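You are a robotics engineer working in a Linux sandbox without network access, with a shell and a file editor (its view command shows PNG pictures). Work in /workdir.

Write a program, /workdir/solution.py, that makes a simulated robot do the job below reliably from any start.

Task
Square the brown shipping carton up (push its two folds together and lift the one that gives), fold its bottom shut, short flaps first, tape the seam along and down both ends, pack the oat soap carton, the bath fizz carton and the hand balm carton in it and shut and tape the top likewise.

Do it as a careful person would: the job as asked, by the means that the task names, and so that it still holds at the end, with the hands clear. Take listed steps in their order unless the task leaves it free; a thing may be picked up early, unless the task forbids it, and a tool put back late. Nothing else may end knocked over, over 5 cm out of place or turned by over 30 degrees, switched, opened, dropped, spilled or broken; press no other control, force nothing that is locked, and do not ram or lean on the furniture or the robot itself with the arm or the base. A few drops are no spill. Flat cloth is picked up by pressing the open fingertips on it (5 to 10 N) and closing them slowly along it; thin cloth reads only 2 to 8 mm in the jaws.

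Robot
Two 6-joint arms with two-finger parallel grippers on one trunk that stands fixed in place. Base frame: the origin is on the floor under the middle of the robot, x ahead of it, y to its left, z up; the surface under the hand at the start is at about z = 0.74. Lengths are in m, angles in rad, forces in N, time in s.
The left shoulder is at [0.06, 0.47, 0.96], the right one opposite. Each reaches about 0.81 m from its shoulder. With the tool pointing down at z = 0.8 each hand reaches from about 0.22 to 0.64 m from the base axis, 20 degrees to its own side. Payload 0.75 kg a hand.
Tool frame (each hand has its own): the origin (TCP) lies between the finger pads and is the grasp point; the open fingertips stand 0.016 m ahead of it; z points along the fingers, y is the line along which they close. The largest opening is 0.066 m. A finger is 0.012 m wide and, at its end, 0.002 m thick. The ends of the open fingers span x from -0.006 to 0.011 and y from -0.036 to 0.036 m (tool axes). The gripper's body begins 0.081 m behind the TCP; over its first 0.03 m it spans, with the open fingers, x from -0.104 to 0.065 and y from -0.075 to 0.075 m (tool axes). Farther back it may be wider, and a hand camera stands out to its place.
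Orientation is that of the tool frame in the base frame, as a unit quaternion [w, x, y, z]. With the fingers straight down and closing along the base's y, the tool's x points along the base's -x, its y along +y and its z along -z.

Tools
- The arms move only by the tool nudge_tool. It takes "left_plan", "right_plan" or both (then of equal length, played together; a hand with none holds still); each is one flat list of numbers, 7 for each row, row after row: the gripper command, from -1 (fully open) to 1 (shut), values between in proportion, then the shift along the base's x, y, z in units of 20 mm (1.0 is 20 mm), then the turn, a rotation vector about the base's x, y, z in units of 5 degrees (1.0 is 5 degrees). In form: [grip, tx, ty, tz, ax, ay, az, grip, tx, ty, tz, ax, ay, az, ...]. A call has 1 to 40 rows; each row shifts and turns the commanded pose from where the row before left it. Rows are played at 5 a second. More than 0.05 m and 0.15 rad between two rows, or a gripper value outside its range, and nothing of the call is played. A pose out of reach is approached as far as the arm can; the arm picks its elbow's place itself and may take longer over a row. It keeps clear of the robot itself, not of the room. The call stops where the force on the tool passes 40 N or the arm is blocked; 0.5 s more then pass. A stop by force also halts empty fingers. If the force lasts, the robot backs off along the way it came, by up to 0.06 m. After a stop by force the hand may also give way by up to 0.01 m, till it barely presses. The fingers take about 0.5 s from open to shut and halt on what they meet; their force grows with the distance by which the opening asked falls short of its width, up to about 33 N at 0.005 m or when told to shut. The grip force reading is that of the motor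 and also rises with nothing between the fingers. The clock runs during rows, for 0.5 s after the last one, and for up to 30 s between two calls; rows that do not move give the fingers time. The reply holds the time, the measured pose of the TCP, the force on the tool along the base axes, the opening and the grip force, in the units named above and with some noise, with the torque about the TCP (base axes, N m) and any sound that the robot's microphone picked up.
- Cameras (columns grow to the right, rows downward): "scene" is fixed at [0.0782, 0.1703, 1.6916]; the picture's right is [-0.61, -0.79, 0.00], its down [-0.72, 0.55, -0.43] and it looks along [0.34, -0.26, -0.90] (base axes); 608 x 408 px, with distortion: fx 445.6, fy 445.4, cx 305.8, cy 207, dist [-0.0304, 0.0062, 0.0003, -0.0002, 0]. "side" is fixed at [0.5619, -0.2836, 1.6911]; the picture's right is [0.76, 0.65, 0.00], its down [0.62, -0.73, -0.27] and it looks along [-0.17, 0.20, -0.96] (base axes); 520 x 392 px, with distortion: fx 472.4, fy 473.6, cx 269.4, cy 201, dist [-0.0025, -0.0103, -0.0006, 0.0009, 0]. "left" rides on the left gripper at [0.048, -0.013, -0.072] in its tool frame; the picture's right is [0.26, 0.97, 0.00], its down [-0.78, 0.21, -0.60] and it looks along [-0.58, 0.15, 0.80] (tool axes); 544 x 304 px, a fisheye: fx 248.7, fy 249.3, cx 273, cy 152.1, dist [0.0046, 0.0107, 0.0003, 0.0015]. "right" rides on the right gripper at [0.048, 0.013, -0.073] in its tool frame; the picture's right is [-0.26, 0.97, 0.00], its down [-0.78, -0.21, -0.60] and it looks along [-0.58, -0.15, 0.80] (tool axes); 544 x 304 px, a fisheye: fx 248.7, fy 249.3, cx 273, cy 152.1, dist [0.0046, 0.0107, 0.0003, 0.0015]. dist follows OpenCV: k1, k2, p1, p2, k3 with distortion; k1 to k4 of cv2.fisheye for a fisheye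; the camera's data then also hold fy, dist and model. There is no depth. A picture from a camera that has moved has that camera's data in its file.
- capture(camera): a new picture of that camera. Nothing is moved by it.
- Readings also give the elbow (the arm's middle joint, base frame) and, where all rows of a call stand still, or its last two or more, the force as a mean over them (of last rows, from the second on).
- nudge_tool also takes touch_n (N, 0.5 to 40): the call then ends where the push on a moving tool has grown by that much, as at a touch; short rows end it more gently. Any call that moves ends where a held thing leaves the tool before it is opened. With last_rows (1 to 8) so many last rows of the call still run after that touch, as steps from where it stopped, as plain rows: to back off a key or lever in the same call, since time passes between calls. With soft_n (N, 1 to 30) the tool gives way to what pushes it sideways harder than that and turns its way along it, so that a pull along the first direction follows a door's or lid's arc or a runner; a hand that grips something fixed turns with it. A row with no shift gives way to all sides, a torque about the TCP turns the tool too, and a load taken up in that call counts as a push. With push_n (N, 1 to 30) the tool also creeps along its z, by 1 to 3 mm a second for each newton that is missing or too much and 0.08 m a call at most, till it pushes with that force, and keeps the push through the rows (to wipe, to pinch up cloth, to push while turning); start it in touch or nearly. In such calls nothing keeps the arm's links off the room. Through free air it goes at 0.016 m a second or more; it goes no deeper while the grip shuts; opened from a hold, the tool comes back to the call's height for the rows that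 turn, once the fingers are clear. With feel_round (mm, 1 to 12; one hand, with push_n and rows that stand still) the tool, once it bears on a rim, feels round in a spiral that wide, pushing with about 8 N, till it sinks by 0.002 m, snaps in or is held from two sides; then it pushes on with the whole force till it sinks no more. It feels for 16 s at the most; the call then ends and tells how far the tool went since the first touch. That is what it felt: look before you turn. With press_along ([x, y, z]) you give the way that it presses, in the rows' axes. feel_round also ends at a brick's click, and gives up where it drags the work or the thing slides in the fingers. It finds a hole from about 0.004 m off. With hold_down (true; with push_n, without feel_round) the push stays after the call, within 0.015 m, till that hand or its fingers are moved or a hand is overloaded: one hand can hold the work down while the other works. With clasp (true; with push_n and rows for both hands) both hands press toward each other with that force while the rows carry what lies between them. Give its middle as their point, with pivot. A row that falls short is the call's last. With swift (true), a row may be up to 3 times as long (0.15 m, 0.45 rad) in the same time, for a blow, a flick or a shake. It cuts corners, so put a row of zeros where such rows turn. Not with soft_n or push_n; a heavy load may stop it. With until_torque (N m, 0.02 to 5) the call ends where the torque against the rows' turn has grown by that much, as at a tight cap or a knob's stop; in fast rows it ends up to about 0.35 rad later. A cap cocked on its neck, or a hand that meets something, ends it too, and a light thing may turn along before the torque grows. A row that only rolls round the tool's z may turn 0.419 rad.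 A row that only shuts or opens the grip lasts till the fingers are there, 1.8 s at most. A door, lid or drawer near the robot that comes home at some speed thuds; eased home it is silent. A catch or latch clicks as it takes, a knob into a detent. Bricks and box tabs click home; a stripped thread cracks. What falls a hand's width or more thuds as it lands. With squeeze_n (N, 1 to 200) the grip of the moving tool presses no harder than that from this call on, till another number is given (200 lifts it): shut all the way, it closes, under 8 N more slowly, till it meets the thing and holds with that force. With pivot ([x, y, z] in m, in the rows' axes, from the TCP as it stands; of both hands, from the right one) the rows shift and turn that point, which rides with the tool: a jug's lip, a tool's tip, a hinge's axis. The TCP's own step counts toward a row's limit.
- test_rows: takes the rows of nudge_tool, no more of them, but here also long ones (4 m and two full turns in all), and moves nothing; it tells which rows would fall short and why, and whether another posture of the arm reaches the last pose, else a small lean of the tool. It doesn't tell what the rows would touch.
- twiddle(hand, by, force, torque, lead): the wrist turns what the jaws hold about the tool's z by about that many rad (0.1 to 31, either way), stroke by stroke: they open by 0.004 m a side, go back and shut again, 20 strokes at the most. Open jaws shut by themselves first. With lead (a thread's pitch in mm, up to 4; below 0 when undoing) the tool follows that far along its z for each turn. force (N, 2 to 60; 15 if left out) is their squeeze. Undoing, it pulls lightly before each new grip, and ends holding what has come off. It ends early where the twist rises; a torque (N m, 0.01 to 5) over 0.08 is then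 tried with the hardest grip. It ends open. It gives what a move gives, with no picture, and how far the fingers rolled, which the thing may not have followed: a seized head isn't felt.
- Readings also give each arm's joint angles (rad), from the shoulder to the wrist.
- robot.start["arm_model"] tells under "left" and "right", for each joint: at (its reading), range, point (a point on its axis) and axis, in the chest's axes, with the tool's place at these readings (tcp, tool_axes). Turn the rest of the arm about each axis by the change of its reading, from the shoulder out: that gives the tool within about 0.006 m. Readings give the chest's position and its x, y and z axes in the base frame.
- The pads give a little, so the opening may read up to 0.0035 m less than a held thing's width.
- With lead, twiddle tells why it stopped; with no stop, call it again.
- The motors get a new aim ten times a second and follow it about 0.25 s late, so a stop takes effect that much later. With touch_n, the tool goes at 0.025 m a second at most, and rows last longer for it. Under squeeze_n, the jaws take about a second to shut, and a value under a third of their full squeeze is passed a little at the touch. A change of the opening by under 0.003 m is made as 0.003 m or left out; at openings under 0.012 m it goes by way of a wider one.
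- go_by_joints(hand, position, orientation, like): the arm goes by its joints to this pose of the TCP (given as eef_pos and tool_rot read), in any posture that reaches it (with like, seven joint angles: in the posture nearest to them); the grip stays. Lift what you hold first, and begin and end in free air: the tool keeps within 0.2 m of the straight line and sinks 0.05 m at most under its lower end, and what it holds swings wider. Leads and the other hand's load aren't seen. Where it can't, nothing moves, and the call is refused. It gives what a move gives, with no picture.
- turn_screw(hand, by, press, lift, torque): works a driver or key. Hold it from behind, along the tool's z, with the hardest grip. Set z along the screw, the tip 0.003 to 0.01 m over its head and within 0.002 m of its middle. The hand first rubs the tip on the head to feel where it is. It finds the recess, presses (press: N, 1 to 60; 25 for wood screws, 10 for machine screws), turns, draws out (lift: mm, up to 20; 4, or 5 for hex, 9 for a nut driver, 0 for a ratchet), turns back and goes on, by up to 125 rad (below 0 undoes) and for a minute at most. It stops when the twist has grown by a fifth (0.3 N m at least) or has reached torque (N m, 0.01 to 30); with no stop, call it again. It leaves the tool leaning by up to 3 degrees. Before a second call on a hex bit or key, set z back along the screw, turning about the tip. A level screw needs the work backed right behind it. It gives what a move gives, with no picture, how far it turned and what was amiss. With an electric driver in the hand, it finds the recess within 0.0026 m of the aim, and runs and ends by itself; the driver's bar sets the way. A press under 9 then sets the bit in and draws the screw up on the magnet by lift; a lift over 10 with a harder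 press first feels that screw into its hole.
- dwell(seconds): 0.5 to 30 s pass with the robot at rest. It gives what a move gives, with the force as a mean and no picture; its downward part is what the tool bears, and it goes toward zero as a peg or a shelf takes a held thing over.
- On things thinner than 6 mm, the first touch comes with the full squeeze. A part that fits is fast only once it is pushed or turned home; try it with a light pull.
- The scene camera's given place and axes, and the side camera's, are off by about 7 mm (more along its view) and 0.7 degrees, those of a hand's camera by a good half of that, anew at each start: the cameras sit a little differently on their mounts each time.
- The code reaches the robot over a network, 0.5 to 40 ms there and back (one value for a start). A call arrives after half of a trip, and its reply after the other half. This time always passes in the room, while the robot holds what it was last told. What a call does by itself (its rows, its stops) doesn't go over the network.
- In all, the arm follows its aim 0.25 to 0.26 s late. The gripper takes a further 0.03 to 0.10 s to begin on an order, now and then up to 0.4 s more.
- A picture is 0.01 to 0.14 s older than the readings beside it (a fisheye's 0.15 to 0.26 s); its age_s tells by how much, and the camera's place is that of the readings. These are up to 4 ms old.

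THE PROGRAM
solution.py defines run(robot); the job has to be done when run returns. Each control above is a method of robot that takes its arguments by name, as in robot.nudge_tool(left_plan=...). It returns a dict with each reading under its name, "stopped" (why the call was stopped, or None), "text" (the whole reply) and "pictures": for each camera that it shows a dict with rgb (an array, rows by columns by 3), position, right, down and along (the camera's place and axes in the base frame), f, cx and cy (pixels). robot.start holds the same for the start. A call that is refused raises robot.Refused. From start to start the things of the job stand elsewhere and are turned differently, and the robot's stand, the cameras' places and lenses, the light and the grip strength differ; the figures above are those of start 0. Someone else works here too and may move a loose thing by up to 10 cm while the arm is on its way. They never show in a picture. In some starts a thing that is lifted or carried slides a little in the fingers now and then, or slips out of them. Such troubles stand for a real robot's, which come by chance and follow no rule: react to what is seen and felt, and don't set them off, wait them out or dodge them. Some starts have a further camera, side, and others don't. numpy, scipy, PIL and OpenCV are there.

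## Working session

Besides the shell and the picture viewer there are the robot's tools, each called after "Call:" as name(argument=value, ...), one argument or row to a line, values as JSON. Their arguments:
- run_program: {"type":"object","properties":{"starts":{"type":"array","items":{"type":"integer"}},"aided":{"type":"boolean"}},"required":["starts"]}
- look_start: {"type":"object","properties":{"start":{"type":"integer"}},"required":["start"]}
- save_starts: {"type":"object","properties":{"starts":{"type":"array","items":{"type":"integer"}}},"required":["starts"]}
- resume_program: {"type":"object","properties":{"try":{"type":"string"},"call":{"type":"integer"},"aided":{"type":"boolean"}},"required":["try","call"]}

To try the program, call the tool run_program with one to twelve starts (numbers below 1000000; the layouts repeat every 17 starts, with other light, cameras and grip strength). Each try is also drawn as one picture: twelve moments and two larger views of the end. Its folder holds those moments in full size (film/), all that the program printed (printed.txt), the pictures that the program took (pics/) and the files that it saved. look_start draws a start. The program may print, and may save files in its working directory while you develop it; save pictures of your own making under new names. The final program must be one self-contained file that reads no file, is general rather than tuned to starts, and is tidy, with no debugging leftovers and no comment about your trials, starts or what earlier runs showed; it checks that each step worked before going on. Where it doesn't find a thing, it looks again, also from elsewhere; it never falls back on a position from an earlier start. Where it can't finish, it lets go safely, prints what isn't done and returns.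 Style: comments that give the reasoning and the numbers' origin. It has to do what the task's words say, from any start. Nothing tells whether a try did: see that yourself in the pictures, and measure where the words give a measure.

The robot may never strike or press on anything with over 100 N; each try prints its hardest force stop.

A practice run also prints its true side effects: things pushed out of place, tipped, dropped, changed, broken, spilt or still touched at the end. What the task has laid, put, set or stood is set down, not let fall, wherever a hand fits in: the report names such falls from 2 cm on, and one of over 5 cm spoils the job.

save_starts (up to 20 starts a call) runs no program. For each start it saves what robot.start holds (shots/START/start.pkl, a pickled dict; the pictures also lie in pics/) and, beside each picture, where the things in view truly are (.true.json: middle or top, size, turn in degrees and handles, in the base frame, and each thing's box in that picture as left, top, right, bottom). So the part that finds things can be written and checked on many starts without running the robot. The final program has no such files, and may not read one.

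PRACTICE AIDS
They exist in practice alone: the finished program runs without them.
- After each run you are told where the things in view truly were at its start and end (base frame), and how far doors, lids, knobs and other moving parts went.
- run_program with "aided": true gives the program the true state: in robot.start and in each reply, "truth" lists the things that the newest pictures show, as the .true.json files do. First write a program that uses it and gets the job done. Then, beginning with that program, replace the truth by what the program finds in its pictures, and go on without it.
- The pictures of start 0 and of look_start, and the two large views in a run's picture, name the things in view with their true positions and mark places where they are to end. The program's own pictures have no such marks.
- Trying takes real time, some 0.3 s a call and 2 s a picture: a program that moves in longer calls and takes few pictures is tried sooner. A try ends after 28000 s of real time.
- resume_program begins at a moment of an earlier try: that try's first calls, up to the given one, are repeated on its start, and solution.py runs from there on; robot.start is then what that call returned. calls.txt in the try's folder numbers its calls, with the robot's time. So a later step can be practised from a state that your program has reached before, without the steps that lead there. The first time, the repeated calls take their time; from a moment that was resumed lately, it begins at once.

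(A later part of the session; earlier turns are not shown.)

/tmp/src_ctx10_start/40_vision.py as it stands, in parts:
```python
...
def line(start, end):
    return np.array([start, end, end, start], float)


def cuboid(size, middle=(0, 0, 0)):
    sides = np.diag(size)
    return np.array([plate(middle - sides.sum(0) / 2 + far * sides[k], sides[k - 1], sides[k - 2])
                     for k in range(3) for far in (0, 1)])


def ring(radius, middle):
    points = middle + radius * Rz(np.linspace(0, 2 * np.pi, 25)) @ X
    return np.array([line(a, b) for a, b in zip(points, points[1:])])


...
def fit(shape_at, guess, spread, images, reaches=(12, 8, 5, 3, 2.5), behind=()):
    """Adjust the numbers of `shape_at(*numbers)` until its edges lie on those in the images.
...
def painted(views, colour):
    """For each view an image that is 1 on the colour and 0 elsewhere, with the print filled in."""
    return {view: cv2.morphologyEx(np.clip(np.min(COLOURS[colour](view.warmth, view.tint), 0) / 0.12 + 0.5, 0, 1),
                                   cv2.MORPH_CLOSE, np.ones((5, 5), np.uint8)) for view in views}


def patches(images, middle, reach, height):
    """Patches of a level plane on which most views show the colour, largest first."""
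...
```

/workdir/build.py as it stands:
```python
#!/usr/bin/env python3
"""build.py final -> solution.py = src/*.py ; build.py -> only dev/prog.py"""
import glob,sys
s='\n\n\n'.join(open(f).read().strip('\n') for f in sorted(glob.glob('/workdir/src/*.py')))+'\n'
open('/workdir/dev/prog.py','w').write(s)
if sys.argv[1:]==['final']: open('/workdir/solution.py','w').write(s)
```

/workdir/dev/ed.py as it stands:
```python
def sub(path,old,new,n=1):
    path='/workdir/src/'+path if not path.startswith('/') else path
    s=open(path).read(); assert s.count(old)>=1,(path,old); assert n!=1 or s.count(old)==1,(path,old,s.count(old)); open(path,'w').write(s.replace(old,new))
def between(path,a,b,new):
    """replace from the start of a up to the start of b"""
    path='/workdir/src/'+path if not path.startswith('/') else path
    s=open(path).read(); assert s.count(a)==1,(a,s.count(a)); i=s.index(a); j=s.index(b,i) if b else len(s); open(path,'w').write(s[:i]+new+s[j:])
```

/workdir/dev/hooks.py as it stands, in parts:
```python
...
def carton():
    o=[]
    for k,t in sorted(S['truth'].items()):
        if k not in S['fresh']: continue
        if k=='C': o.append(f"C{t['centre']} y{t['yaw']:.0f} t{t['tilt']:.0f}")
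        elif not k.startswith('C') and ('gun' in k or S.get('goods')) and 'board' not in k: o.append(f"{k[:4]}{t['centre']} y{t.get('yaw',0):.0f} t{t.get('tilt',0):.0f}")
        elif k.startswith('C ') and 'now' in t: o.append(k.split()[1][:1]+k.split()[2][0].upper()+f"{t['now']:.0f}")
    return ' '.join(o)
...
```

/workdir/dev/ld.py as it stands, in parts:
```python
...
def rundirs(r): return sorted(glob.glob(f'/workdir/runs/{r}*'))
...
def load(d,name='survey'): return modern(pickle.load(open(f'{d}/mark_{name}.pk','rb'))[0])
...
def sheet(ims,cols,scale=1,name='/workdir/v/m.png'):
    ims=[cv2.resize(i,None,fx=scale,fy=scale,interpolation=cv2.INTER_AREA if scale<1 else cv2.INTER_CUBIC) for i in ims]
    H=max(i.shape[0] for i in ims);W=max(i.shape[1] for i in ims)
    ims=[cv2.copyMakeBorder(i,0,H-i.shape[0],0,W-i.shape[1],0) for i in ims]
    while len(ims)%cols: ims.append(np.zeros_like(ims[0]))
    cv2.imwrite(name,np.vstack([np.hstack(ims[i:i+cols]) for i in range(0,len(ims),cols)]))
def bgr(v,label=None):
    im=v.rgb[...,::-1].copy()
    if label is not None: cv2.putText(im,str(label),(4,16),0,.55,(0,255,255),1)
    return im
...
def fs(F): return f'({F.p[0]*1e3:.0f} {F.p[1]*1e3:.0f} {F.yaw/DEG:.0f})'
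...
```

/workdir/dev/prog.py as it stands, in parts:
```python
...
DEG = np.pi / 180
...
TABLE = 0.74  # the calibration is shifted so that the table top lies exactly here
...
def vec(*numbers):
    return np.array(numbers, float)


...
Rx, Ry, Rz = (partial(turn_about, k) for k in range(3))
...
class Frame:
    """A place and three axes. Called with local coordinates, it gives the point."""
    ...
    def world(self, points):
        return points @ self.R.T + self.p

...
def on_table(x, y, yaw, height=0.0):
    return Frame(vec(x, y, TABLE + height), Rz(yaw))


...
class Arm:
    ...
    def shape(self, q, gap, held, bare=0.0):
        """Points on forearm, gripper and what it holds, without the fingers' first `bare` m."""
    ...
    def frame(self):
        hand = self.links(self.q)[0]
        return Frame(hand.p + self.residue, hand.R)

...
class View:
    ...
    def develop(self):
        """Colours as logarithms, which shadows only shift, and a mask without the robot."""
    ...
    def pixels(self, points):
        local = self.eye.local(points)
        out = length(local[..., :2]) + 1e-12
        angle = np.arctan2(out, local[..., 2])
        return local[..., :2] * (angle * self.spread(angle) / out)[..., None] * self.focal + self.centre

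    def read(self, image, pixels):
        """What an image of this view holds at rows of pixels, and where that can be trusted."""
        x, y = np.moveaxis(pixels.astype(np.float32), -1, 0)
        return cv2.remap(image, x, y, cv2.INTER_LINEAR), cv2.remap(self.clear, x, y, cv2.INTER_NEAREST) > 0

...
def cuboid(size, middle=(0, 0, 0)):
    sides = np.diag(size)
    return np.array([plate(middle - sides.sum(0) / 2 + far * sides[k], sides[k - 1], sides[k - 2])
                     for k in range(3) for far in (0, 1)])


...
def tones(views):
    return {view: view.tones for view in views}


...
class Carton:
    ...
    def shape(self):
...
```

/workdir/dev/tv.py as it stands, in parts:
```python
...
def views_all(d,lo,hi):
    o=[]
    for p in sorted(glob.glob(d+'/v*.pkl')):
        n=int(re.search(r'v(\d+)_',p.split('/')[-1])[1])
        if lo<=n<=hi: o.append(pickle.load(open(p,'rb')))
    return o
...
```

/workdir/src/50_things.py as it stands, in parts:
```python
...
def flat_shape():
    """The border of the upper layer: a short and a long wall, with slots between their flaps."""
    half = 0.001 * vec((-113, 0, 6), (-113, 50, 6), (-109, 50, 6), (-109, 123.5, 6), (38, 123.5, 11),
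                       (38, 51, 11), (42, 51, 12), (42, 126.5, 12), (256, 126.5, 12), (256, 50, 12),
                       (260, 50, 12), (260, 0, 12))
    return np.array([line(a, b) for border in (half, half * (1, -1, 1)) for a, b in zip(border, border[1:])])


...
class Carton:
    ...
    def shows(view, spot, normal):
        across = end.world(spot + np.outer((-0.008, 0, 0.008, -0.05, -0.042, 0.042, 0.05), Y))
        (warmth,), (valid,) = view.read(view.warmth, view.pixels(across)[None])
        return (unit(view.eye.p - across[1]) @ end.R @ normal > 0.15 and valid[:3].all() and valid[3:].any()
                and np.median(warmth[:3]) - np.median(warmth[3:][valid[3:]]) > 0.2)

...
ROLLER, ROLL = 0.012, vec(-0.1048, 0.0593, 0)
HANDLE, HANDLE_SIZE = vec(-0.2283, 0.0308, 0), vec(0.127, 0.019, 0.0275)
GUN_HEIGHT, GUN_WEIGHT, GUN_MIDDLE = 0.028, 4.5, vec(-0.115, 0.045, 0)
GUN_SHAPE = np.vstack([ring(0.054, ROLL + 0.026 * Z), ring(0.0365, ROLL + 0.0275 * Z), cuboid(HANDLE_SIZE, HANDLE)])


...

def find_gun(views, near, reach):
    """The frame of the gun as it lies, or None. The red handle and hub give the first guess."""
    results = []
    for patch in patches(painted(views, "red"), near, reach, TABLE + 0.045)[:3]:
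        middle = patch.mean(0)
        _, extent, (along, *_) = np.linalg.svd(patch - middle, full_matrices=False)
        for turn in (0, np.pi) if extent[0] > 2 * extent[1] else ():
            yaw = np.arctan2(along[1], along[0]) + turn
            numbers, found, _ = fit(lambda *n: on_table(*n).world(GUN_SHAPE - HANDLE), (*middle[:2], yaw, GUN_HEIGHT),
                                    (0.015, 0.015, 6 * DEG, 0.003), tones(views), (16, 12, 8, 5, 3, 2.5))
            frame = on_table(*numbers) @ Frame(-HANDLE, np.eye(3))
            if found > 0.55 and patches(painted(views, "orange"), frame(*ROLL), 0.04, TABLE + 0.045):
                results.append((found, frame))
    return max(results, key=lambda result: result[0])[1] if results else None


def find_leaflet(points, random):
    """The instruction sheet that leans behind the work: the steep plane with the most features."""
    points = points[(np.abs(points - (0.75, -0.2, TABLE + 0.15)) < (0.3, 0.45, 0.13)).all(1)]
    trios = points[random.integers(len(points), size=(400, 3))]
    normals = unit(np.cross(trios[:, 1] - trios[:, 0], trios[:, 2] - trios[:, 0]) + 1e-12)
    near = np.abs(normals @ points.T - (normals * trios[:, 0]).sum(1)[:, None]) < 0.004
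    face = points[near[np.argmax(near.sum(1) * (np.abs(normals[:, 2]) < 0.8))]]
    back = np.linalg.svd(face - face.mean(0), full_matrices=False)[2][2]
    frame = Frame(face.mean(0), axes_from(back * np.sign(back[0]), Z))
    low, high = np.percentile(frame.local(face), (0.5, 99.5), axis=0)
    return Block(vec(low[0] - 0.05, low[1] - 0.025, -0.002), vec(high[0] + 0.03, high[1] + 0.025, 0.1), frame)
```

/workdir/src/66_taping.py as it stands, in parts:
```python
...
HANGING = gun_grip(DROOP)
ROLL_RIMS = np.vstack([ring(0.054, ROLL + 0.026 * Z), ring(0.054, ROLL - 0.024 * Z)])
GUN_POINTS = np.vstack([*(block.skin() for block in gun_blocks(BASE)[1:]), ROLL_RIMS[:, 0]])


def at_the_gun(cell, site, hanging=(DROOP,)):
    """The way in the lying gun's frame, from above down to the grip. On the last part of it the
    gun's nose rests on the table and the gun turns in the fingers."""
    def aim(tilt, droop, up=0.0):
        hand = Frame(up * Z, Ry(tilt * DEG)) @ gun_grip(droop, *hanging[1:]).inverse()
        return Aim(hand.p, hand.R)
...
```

Call:
resume_program(
  try="083_start115",
  call=314,
  aided=true,
)

```text
start 115: the program ran to its end; ended at 540 s after 55 calls; force stops 0; side effects: none; picture: runs/086_start115/film.png
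truly, at the start (base frame, m): brown shipping carton middle [0.47, -0.106, 0.742], turned -104.0 degrees; oat soap carton middle [0.352, 0.143, 0.764], turned -63.0 degrees; brown shipping carton inside top [0.427, -0.095, 0.818], turned -104.0 degrees; bath fizz carton middle [0.432, 0.166, 0.768], turned -63.0 degrees; hand balm carton middle [0.501, 0.207, 0.765], turned -63.0 degrees; brown shipping carton back bottom flap middle [0.347, -0.229, 0.751], turned to 0.0 degrees (shut 90.0, open 0.0); brown shipping carton front bottom flap middle [0.384, -0.084, 0.742], turned to 0.0 degrees (shut 90.0, open 0.0); brown shipping carton back wall middle [0.433, -0.251, 0.751], turned to 178.0 degrees (shut 90.0, open 0.0); brown shipping carton left bottom flap middle [0.397, -0.051, 0.748], turned to 0.0 degrees (shut 90.0, open 0.0); green work board middle [0.427, 0.17, 0.744], turned -63.0 degrees; brown shipping carton left wall middle [0.479, -0.072, 0.748], turned to 2.0 degrees (shut 90.0, open 0.0); brown shipping carton back top flap middle [0.519, -0.273, 0.751], turned to 0.0 degrees (shut 90.0, open 0.0); brown shipping carton front top flap middle [0.556, -0.128, 0.742], turned to 0.0 degrees (shut 90.0, open 0.0); brown shipping carton left top flap middle [0.561, -0.093, 0.748], turned to 0.0 degrees (shut 90.0, open 0.0)
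truly, at the end (base frame, m): brown shipping carton middle [0.32, -0.207, 0.866], turned -34.0 degrees; oat soap carton middle [0.352, 0.143, 0.764], turned -63.0 degrees; brown shipping carton inside top [0.362, -0.143, 0.911], turned -34.0 degrees; bath fizz carton middle [0.432, 0.166, 0.768], turned -63.0 degrees; hand balm carton middle [0.501, 0.207, 0.765], turned -63.0 degrees; red tape gun middle [0.385, -0.602, 0.769], turned 6.0 degrees; brown shipping carton right bottom flap middle [0.424, -0.184, 0.91], turned to 95.3 degrees (shut 90.0, open 0.0); brown shipping carton right wall middle [0.456, -0.205, 0.866], turned to 89.6 degrees (shut 90.0, open 0.0); brown shipping carton front bottom flap middle [0.341, -0.175, 0.917], turned to 90.5 degrees (shut 90.0, open 0.0); green work board middle [0.427, 0.17, 0.744], turned -63.0 degrees
truly, parts that move: brown shipping carton back bottom flap turns from 90 (shut) to 0 (open) degrees: 0 at the start, 0 to 90.8 on the way, 90.6 at the end; brown shipping carton front bottom flap turns from 90 (shut) to 0 (open) degrees: 0 at the start, 0 to 90.9 on the way, 90.5 at the end; brown shipping carton back wall turns from 90 (shut) to 0 (open) degrees: 178 at the start, 45 to 178 on the way, 90.4 at the end; brown shipping carton left bottom flap turns from 90 (shut) to 0 (open) degrees: 0 at the start, 0 to 157.9 on the way, 94.6 at the end; brown shipping carton left wall turns from 90 (shut) to 0 (open) degrees: 2 at the start, 2 to 135 on the way, 89.6 at the end; brown shipping carton back top flap turns from 90 (shut) to 0 (open) degrees: 0 at the start, 0 to 5.9 on the way, 0.8 at the end; brown shipping carton front top flap turns from 90 (shut) to 0 (open) degrees: 0 at the start, -4.2 to 1.7 on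 the way, 0.8 at the end; brown shipping carton left top flap turns from 90 (shut) to 0 (open) degrees: 0 at the start, 0 to 0 on the way, -0 at the end
[#367 t538] Trouble while first: the tape gun slipped out of the right hand
stopped at 368
calls 368 t 538 wall 504
```

Call:
resume_program(
  try="083_start117",
  call=310,
  aided=true,
)

```text
start 117: the program ran to its end; ended at 561 s after 82 calls; force stops 0; side effects: none; picture: runs/087_start117/film.png
truly, at the start (base frame, m): brown shipping carton middle [0.343, -0.115, 0.742], turned -117.0 degrees; oat soap carton middle [0.345, 0.173, 0.764], turned -71.0 degrees; brown shipping carton inside top [0.303, -0.095, 0.818], turned -117.0 degrees; bath fizz carton middle [0.427, 0.185, 0.768], turned -71.0 degrees; hand balm carton middle [0.501, 0.215, 0.765], turned -71.0 degrees; green work board middle [0.424, 0.189, 0.744], turned -71.0 degrees; brown shipping carton left wall middle [0.359, -0.083, 0.748], turned to 2.0 degrees (shut 90.0, open 0.0); brown shipping carton left bottom flap middle [0.283, -0.045, 0.748], turned to 0.0 degrees (shut 90.0, open 0.0); brown shipping carton left top flap middle [0.435, -0.121, 0.748], turned to 0.0 degrees (shut 90.0, open 0.0); brown shipping carton front bottom flap middle [0.264, -0.075, 0.742], turned to 0.0 degrees (shut 90.0, open 0.0); brown shipping carton front top flap middle [0.422, -0.155, 0.742], turned to 0.0 degrees (shut 90.0, open 0.0); brown shipping carton back wall middle [0.276, -0.248, 0.751], turned to 178.0 degrees (shut 90.0, open 0.0); brown shipping carton back bottom flap middle [0.196, -0.208, 0.751], turned to 0.0 degrees (shut 90.0, open 0.0); brown shipping carton back top flap middle [0.355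, -0.288, 0.751], turned to 0.0 degrees (shut 90.0, open 0.0); brown shipping carton right wall middle [0.26, -0.28, 0.744], turned to 2.0 degrees (shut 90.0, open 0.0); brown shipping carton right bottom flap middle [0.184, -0.242, 0.744], turned to -0.0 degrees (shut 90.0, open 0.0)
truly, at the end (base frame, m): brown shipping carton middle [0.298, -0.19, 0.866], turned -30.0 degrees; oat soap carton middle [0.345, 0.173, 0.764], turned -71.0 degrees; brown shipping carton inside top [0.336, -0.123, 0.911], turned -30.0 degrees; bath fizz carton middle [0.427, 0.185, 0.768], turned -71.0 degrees; hand balm carton middle [0.501, 0.215, 0.765], turned -71.0 degrees; brown shipping carton left bottom flap middle [0.274, -0.089, 0.913], turned to 90.5 degrees (shut 90.0, open 0.0); brown shipping carton right bottom flap middle [0.403, -0.16, 0.913], turned to 90.7 degrees (shut 90.0, open 0.0); brown shipping carton left wall middle [0.242, -0.069, 0.866], turned to 88.0 degrees (shut 90.0, open 0.0); brown shipping carton right wall middle [0.436, -0.18, 0.866], turned to 88.0 degrees (shut 90.0, open 0.0); brown shipping carton back bottom flap middle [0.36, -0.092, 0.917], turned to 90.4 degrees (shut 90.0, open 0.0); brown shipping carton front bottom flap middle [0.317, -0.157, 0.917], turned to 90.3 degrees (shut 90.0, open 0.0); brown shipping carton back wall middle [0.379, -0.059, 0.866], turned to 92.0 degrees (shut 90.0, open 0.0); carton leaflet middle [0.61, -0.245, 0.873], turned -89.0 degrees; brown shipping carton right top flap middle [0.436, -0.18, 0.782], turned to 0.0 degrees (shut 90.0, open 0.0); brown shipping carton left top flap middle [0.242, -0.069, 0.782], turned to -0.0 degrees (shut 90.0, open 0.0); brown shipping carton back top flap middle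 [0.379, -0.06, 0.778], turned to 1.2 degrees (shut 90.0, open 0.0)
truly, parts that move: brown shipping carton left wall turns from 90 (shut) to 0 (open) degrees: 2 at the start, 2 to 135 on the way, 88 at the end; brown shipping carton left bottom flap turns from 90 (shut) to 0 (open) degrees: 0 at the start, 0 to 159.7 on the way, 90.5 at the end; brown shipping carton left top flap turns from 90 (shut) to 0 (open) degrees: 0 at the start, 0 to 0 on the way, -0 at the end; brown shipping carton front bottom flap turns from 90 (shut) to 0 (open) degrees: 0 at the start, 0 to 90.4 on the way, 90.3 at the end; brown shipping carton front top flap turns from 90 (shut) to 0 (open) degrees: 0 at the start, -0.3 to 5.3 on the way, 1 at the end; brown shipping carton back wall turns from 90 (shut) to 0 (open) degrees: 178 at the start, 45 to 178 on the way, 92 at the end; brown shipping carton back bottom flap turns from 90 (shut) to 0 (open) degrees: 0 at the start, 0 to 90.4 on the way, 90.4 at the end; brown shipping carton back top flap turns from 90 (shut) to 0 (open) degrees: 0 at the start, -2.9 to 2.8 on the way, 1.2 at the end
holds True
stopped at 392
calls 392 t 561 wall 554
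```

```bash
cd /workdir; W=130 ./sf 086_start115 315 368 | grep -v "^#[0-9]* nu bear" | sed 's/ e\[[^]]*\]\[[^]]*\]//g' | awk '{print}' | cut -c1-110 | tail -42
```

```text
   grip [49.0 2.6 1.9 -4.1]
#320 nu run_tape:1970 t442 l[337 -124 924] F[7 -10 20] w66 | r[519 -236 1.044] F[4 1 -3] w22 
#321 nu run_tape:1971 t443 r[518 -237 1.047] F[3 1 -5] w22 
#322 nu run_tape:1971 t444 r[517 -236 1.048] F[5 1 -4] w22 
#323 nu lead:1954 t446 r[488 -216 1.054] F[6 -1 -3] w23  heard: rip
#325 nu lead:1954 t450 r[483 -213 1.100] F[4 -3 -6] w23  heard: rip
#326 nu lead:1954 t452 r[489 -217 1.127] F[-3 -1 -6] w22 
#327 nu lead:1954 t455 r[471 -203 1.119] F[4 2 -2] w22 
#328 nu lead:1957 t456 r[477 -210 1.123] F[-3 -1 -7] w22 
#329 nu lead:1954 t457 l[337 -123 924] F[2 -2 12] w66 
#330 nu lead:1954 t459 r[478 -212 1.115] F[2 1 5] w22  heard: rip
#332 nu lead:1954 t463 r[437 -181 1.114] F[2 1 4] w22  heard: rip, rip
#333 nu lead:1954 t466 l[331 -125 957] F[1 0 -1] w66 
#334 nu lead:1954 t468 l[422 -042 978] F[-4 4 -1] w50 
#335 nu lead:1954 t473 r[360 -130 1.114] F[3 1 6] w22  heard: rip, rip, rip
#337 nu lead:1954 t478 l[391 -113 926] F[-2 3 19] w50 
#339 nu lead:1954 t487 r[231 -042 1.098] F[0 -2 4] w22  heard: rip
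#340 nu lead:1954 t491 r[183 -010 1.050] F[0 -2 2] w22 
#343 nu lead:1954 t495 r[169 -001 1.043] F[2 -3 2] w23 
#344 nu lead:1957 t496 r[167 001 1.042] F[2 -4 2] w23  heard: rip
#345 nu lead:1954 t498 r[146 015 1.040] F[1 -3 -4] w22 
#346 nu lead:1954 t500 l[391 -112 926] F[1 -2 27] w50 
#347 nu lead:1954 t501 r[149 014 1.033] F[-2 2 -2] w22 
#348 nu lead:1954 t503 r[159 007 1.027] F[-5 6 -4] w23  heard: rip
#350 nu lead:1954 t507 r[159 006 991] F[-4 3 -3] w23  heard: rip
#351 nu lead:1954 t509 r[174 -002 1.001] F[-3 5 -4] w23 
#352 nu lead:1954 t510 r[181 -006 1.008] F[-3 5 -6] w23 
#353 nu lead:1954 t512 r[184 -010 1.015] F[-4 4 -3] w23 
#354 nu lead:1954 t513 r[189 -014 1.022] F[-4 6 -3] w23 
#355 nu lead:1954 t514 r[194 -018 1.028] F[-4 7 -2] w23 
#356 nu lead:1954 t516 r[200 -022 1.034] F[-5 6 -2] w23 
#357 nu lead:1954 t517 r[206 -026 1.040] F[-6 6 -1] w23 
#358 nu lead:1954 t518 r[212 -031 1.044] F[-5 7 0] w23 
#359 nu lead:1954 t519 r[218 -035 1.049] F[-5 7 1] w23 
#360 nu lead:1954 t523 r[174 -004 1.016] F[-2 -2 -4] w23  heard: snap
#361 nu lead:1954 t528 r[200 -020 1.145] F[0 0 -5] w23 
#362 nu lead:1954 t531 l[390 -112 973] F[-1 2 -2] w50 
DID run_tape
REFUSED go_by_joints:559 the tape gun slipped out of the right hand
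PRINT Trouble while first: the tape gun slipped out of the right hand
#368 ca peek:47 t538   fB90 rB95 rW90
```

```bash
cd /workdir; cat > dev/a.py <<'E'
from tv import *
A=views_all(rundirs('083_start106')[0],332,353); B=views_all(rundirs('067_start12')[0],795,812)
print([(v.n) for v in A],[v.n for v in B]); print(A[0].truth.get('red tape gun'),[v.truth.get('red tape gun') for v in B][:3])
sheet([bgr(v,v.n) for v in A[:3]+B[-4:-1]],3,1)
E
cd dev; python3 a.py; cd ..; grep -n "PRINT\|^MARK" runs/067_start12/log.txt | tail -12;  grep -n "PRINT\|^MARK" runs/083_start106/log.txt | tail -22
```

```text
[332, 335, 338, 341, 344, 347, 350, 353] [796, 799, 802, 805, 808, 811]
{'name': 'red tape gun', 'centre': [0.433, -0.651, 0.789], 'size': [0.307, 0.125, 0.058], 'yaw': 92.0, 'tilt': 90, 'foot_top_z': [0.676, 0.903], 'handles': [[0.437, -0.744, 0.772]]} [{'name': 'red tape gun', 'centre': [0.532, -0.423, 0.767], 'size': [0.307, 0.125, 0.058], 'yaw': 103.0, 'tilt': 176, 'foot_top_z': [0.727, 0.808], 'handles': [[0.537, -0.517, 0.761]]}, {'name': 'red tape gun', 'centre': [0.532, -0.423, 0.767], 'size': [0.307, 0.125, 0.058], 'yaw': 103.0, 'tilt': 176, 'foot_top_z': [0.727, 0.808], 'handles': [[0.537, -0.517, 0.761]]}, {'name': 'red tape gun', 'centre': [0.532, -0.423, 0.767], 'size': [0.307, 0.125, 0.058], 'yaw': 103.0, 'tilt': 176, 'foot_top_z': [0.727, 0.808], 'handles': [[0.537, -0.517, 0.761]]}]
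846:MARK 757 call 757
876:MARK 783 call 783
879:PRINT Trouble while closing its top: the tape gun slipped out of the right hand
881:MARK 785 call 785
928:PRINT Trouble while closing its top: cannot find the tape gun
930:MARK 824 call 824
977:PRINT Trouble while closing its top: cannot find the tape gun
979:MARK 865 call 865
1024:PRINT Trouble while closing its top: cannot find the tape gun
1026:MARK 904 call 904
1071:PRINT Trouble while closing its top: cannot find the tape gun
1073:MARK 943 call 943
72:MARK 69 call 69
132:MARK 123 call 123
164:MARK 151 call 151
223:MARK 203 call 203
261:MARK 237 call 237
282:MARK 254 call 254
285:PRINT Trouble while closing its bottom: the tape gun slipped out of the right hand
287:MARK 256 call 256
323:PRINT Trouble while closing its bottom: cannot find the carton
325:MARK 277 call 277
371:PRINT Trouble while closing its bottom: cannot find the tape gun
373:MARK 315 call 315
420:PRINT Trouble while closing its bottom: cannot find the tape gun
422:MARK 354 call 354
469:PRINT Trouble while closing its bottom: cannot find the tape gun
471:MARK 393 call 393
519:PRINT Trouble while closing its bottom: cannot find the tape gun
521:MARK 433 call 433
```

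View /workdir/v/m.png

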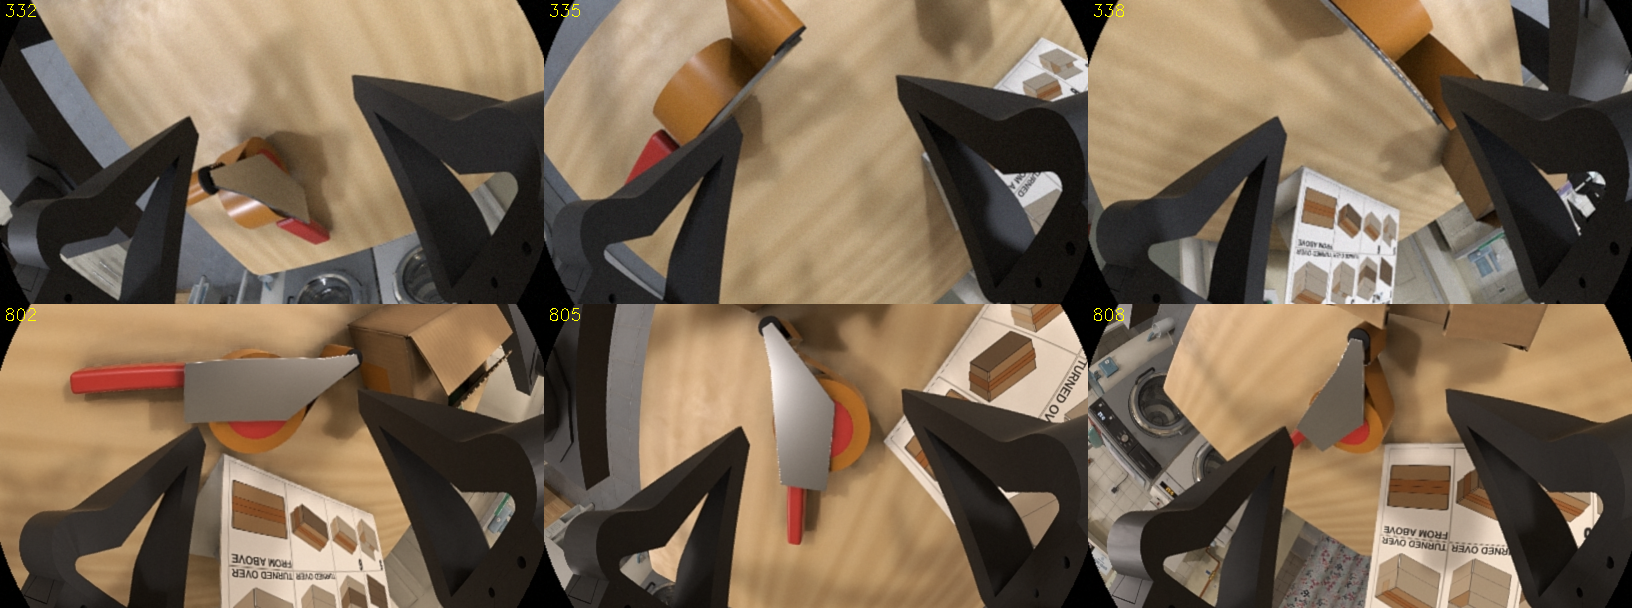

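```bash
cd /workdir; cat > dev/a.py <<'E'
from tv import *
A=views_all(rundirs('083_start106')[0],290,353); B=views_all(rundirs('067_start12')[0],795,824)
for v in B: v.develop()
v=B[2]
def flip(x,y,yaw,h,pitch=0): return on_table(x,y,yaw,h)@Frame(0*X,Ry(pitch)@Rx(np.pi))@Frame(-HANDLE,np.eye(3))
n,fd,_=fit(lambda *n:flip(*n).world(cuboid(HANDLE_SIZE,HANDLE)),(.537,-.507,103*DEG,.022,-4*DEG),(.01,.01,.05,.003,.02),tones(B),(12,8,5,3,2.5))
print(n,fd); G=flip(*n)
ims=[]
for v in B[2:4]:
    x=np.arange(-.31,.04,.0005); y=np.arange(-.03,.13,.0005)
    P=np.stack(np.broadcast_arrays(x[None],y[::-1,None],-.028),-1)
    im=v.read(v.rgb,v.pixels(G.world(P.reshape(-1,3))).reshape(*P.shape[:2],2))[0][...,::-1].copy()
    for a in np.arange(-.3,.04,.02): 
        c=int((a+.31)/.0005); im[::4,c]=(255,0,0); cv2.putText(im,f'{a*1e3:.0f}',(c-12,12),0,.3,(0,255,255),1)
    for a in np.arange(-.02,.13,.02): 
        r=len(y)-1-int((a+.03)/.0005); im[r,::4]=(255,0,0); cv2.putText(im,f'{a*1e3:.0f}',(0,r),0,.3,(0,255,255),1)
    ims.append(im)
sheet(ims,2,1)
c=load(rundirs('083_start106')[0],'277'); print(c.things['tape gun'][0].frame.p,c.home.p,c.home.yaw/DEG, fs(c.carton.frame))
E
cd dev; python3 a.py
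```

```text
[ 0.5419 -0.5079  1.8123  0.0193 -0.0547] 0.6381709741550696
[ 0.5014 -0.5201  0.77  ] [ 0.5667 -0.6377  0.768 ] 6.232992538393759 (376 -148 -35)
```

View /workdir/v/m.png

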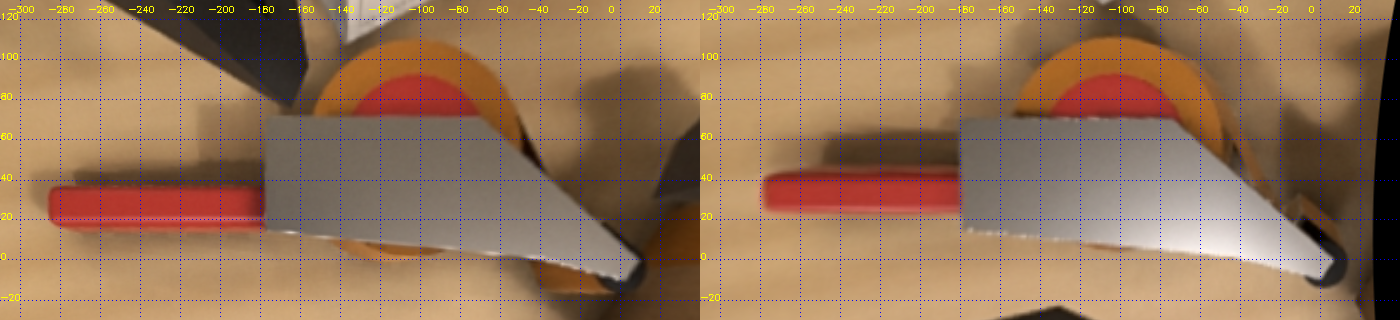

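```bash
cd /workdir; cat > dev/a.py <<'E'
from ed import *
sub('50_things.py','''GUN_SHAPE = np.vstack([ring(0.054, ROLL + 0.026 * Z), ring(0.0365, ROLL + 0.0275 * Z), cuboid(HANDLE_SIZE, HANDLE)])
''','''ROLL_RIMS = np.vstack([ring(0.054, ROLL + 0.026 * Z), ring(0.054, ROLL - 0.024 * Z)])
GUN_SHAPE = np.vstack([ring(0.054, ROLL + 0.026 * Z), ring(0.0365, ROLL + 0.0275 * Z), cuboid(HANDLE_SIZE, HANDLE)])
SIDE_PLATE = border(0.001 * vec(*((x, y, -28) for x, y in ((-179, 15), (-179, 71), (-71, 71), (8, 0), (-1, -10), (-40, 0), (-179, 15)))))
# How it can come to rest: on its side plate; after a fall also on the roll's face, or on edge,
# on the roll's rim and the handle's tail. For each, its turn, its handle's height, and what shows.
GUN_RESTS = ((np.eye(3), GUN_HEIGHT, GUN_SHAPE),
             (Ry(-3.5 * DEG) @ Rx(np.pi), 0.021, np.vstack([cuboid(HANDLE_SIZE, HANDLE), SIDE_PLATE, ROLL_RIMS[25:35]])),
             (Ry(-22 * DEG) @ Rx(-np.pi / 2), 0.033, np.vstack([cuboid(HANDLE_SIZE, HANDLE), SIDE_PLATE, ROLL_RIMS])))
''')
between('50_things.py','def find_gun(views, near, reach):','def find_leaflet','''def find_gun(views, near, reach, rests=GUN_RESTS[:1]):
    """The frame of the gun as it lies, or None. The red handle and hub give the first guess."""
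    results = []
    for patch in patches(painted(views, "red"), near, reach, TABLE + 0.045)[:3]:
        middle = patch.mean(0)
        _, extent, (along, *_) = np.linalg.svd(patch - middle, full_matrices=False)
        for turn, (R, height, shape) in itertools.product((0, np.pi), rests) if extent[0] > 2 * extent[1] else ():
            def frame_at(*numbers):
                return on_table(*numbers) @ Frame(-R @ HANDLE, R)

            guess = *middle[:2], np.arctan2(along[1], along[0]) + turn, height
            numbers, found, _ = fit(lambda *n: frame_at(*n).world(shape), guess, (0.015, 0.015, 6 * DEG, 0.003),
                                    tones(views), (16, 12, 8, 5, 3, 2.5))
            frame = frame_at(*numbers)
            log('     gun',f(numbers[:2]*1e3),round(numbers[2]/DEG),f(numbers[3]*1e3),R[2,2].round(),round(found,2),len(patches(painted(views, "orange"), frame(*ROLL), 0.04, frame(*ROLL)[2] + 0.017)))
            if found > 0.55 and patches(painted(views, "orange"), frame(*ROLL), 0.04, frame(*ROLL)[2] + 0.017):
                results.append((found, frame))
    return max(results, key=lambda result: result[0])[1] if results else None


''')
sub('66_taping.py','''ROLL_RIMS = np.vstack([ring(0.054, ROLL + 0.026 * Z), ring(0.054, ROLL - 0.024 * Z)])
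''','')
sub('40_vision.py','''def cuboid(size''','''def border(points):
    return np.array([line(a, b) for a, b in zip(points, points[1:])])


def cuboid(size''')
sub('40_vision.py','''    points = middle + radius * Rz(np.linspace(0, 2 * np.pi, 25)) @ X
    return np.array([line(a, b) for a, b in zip(points, points[1:])])
''','''    return border(middle + radius * Rz(np.linspace(0, 2 * np.pi, 25)) @ X)
''')
sub('50_things.py','''    return np.array([line(a, b) for border in (half, half * (1, -1, 1)) for a, b in zip(border, border[1:])])''','''    return np.vstack([border(half), border(half * (1, -1, 1))])''')
E
cd dev; python3 a.py; cd ..; ./build.py; cat > dev/a.py <<'E'
from tv import *
prog.log=print; prog.f=f
A=views_all(rundirs('083_start106')[0],290,353); B=views_all(rundirs('067_start12')[0],795,824)
for v in B: v.develop()
print([v.n for v in A],[v.n for v in B])
for V,near in ((A[:2],(.5,-.52)),(A[:4],(.5,-.52)),(A[:6],(.5,-.52)),(A[8:10],(.5,-.52)),(A[8:12],(.5,-.52)),(B[1:3],(.5,-.45)),(B[1:5],(.5,-.45))):
    t=time.time(); g=find_gun(V,vec(*near),.3,GUN_RESTS); print([v.n for v in V],g and (fs(g),g(-.1448,.0503,0),g.R[2,2].round()),round(time.time()-t,1))
E
cd dev; python3 a.py
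```

```text
[290, 293, 296, 299, 302, 305, 308, 311, 314, 319, 322, 326, 329, 332, 335, 338, 341, 344, 347, 350, 353] [796, 799, 802, 805, 808, 811, 814, 817, 820, 823]
     gun [442 -723] 93 [27] 1.0 0.41 2
     gun [441 -736] 99 [18] -1.0 0.35 2
     gun [436 -738] 92 [35] 0.0 0.56 2
     gun [443 -738] 273 [29] 1.0 0.34 0
     gun [441 -717] 274 [19] -1.0 0.42 0
     gun [438 -733] 275 [33] 0.0 0.29 0
[290, 293] ('(430 -538 92)', array([ 0.4337, -0.6536,  0.7883]), np.float64(0.0)) 0.3
     gun [444 -737] 87 [25] 1.0 0.25 1
     gun [436 -738] 89 [20] -1.0 0.27 1
     gun [437 -736] 92 [34] 0.0 0.55 1
     gun [441 -744] 271 [26] 1.0 0.23 0
     gun [439 -725] 273 [15] -1.0 0.29 0
     gun [437 -755] 265 [32] 0.0 0.2 0
[290, 293, 296, 299] None 0.4
     gun [441 -738] -97 [28] 1.0 0.29 0
     gun [438 -716] -87 [19] -1.0 0.26 0
     gun [439 -736] -90 [29] 0.0 0.2 0
     gun [443 -736] 88 [26] 1.0 0.28 1
     gun [441 -734] 93 [21] -1.0 0.28 1
     gun [437 -736] 92 [33] 0.0 0.52 1
[290, 293, 296, 299, 302, 305] None 0.6
[314, 319] None 0.0
[314, 319, 322, 326] None 0.0
     gun [541 -505] -77 [25] 1.0 0.44 0
     gun [545 -517] -78 [18] -1.0 0.53 0
     gun [543 -503] -81 [34] 0.0 0.28 0
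     gun [539 -497] 103 [25] 1.0 0.26 0
     gun [542 -507] 104 [21] -1.0 0.84 1
     gun [548 -521] 107 [33] 0.0 0.27 0
     gun [568 -367] 110 [25] 1.0 0.26 1
     gun [583 -378] 103 [20] -1.0 0.18 0
     gun [580 -373] 112 [30] 0.0 0.16 0
     gun [567 -367] 275 [28] 1.0 0.21 0
     gun [570 -378] 282 [22] -1.0 0.27 1
     gun [577 -368] 273 [34] 0.0 0.23 0
[799, 802] ('(456 -294 104)', array([ 0.5401, -0.4214,  0.7661]), np.float64(-1.0)) 0.5
     gun [545 -521] -76 [22] 1.0 0.36 0
     gun [545 -516] -78 [18] -1.0 0.37 0
     gun [540 -502] -77 [36] 0.0 0.15 0
     gun [550 -532] 97 [26] 1.0 0.18 0
     gun [542 -507] 104 [20] -1.0 0.78 1
     gun [551 -506] 103 [28] 0.0 0.21 1
     gun [562 -375] 103 [37] 1.0 0.28 0
     gun [571 -388] 109 [20] -1.0 0.17 0
     gun [577 -375] 113 [36] 0.0 0.16 0
     gun [564 -385] 283 [38] 1.0 0.21 0
     gun [563 -375] 285 [26] -1.0 0.16 1
     gun [576 -366] 273 [35] 0.0 0.15 0
[799, 802, 805, 808] ('(457 -294 104)', array([ 0.5405, -0.4216,  0.7653]), np.float64(-1.0)) 0.8
```

```bash
cd /workdir; cat > dev/a.py <<'E'
from ed import *
sub('50_things.py','np.vstack([cuboid(HANDLE_SIZE, HANDLE), SIDE_PLATE, ROLL_RIMS])))','np.vstack([cuboid(HANDLE_SIZE, HANDLE), SIDE_PLATE[3:], ROLL_RIMS[np.r_[12:23, 36:47]]])))')
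E
cd dev; python3 a.py; cd ..; ./build.py; cat > dev/a.py <<'E'
from tv import *
prog.log=lambda *a: print(*a) if a[5]>.45 else 0; prog.f=f
d=rundirs('083_start106')[0]
for lo,hi in ((290,315),(329,354),(368,393),(408,433)):
    A=views_all(d,lo,hi)[-8:]
    for k,reach in zip((2,4,6,8),(.21,.3,.4,.5)):
        V=A[:k]; g=find_gun(V,vec(.5,-.52),reach,GUN_RESTS); print([v.n for v in V],[len(p) for p in patches(painted(V,'red'),vec(.5,-.52),reach,TABLE+.045)],g and (fs(g),g(-.1448,.0503,0),g.R[2,2].round()))
        if g: break
E
cd dev; python3 a.py
```

```text
[293, 296] [72] None
     gun [437 -736] 92 [33] 0.0 0.58 1
[293, 296, 299, 302] [158] ('(428 -536 92)', array([ 0.4332, -0.6517,  0.7867]), np.float64(0.0))
[332, 335] [83] None
[332, 335, 338, 341] [166] None
     gun [435 -737] 92 [34] 0.0 0.64 1
[332, 335, 338, 341, 344, 347] [198] ('(428 -537 92)', array([ 0.432 , -0.6526,  0.7873]), np.float64(0.0))
[370, 374] [] None
[370, 374, 377, 380] [] None
[370, 374, 377, 380, 383, 386] [48] None
     gun [436 -723] 93 [41] 0.0 0.55 1
[370, 374, 377, 380, 383, 386, 389, 392] [84] None
[411, 414] [] None
[411, 414, 417, 420] [238] None
[411, 414, 417, 420, 423, 426] [260, 33] None
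[411, 414, 417, 420, 423, 426, 429, 432] [256, 97] None
```

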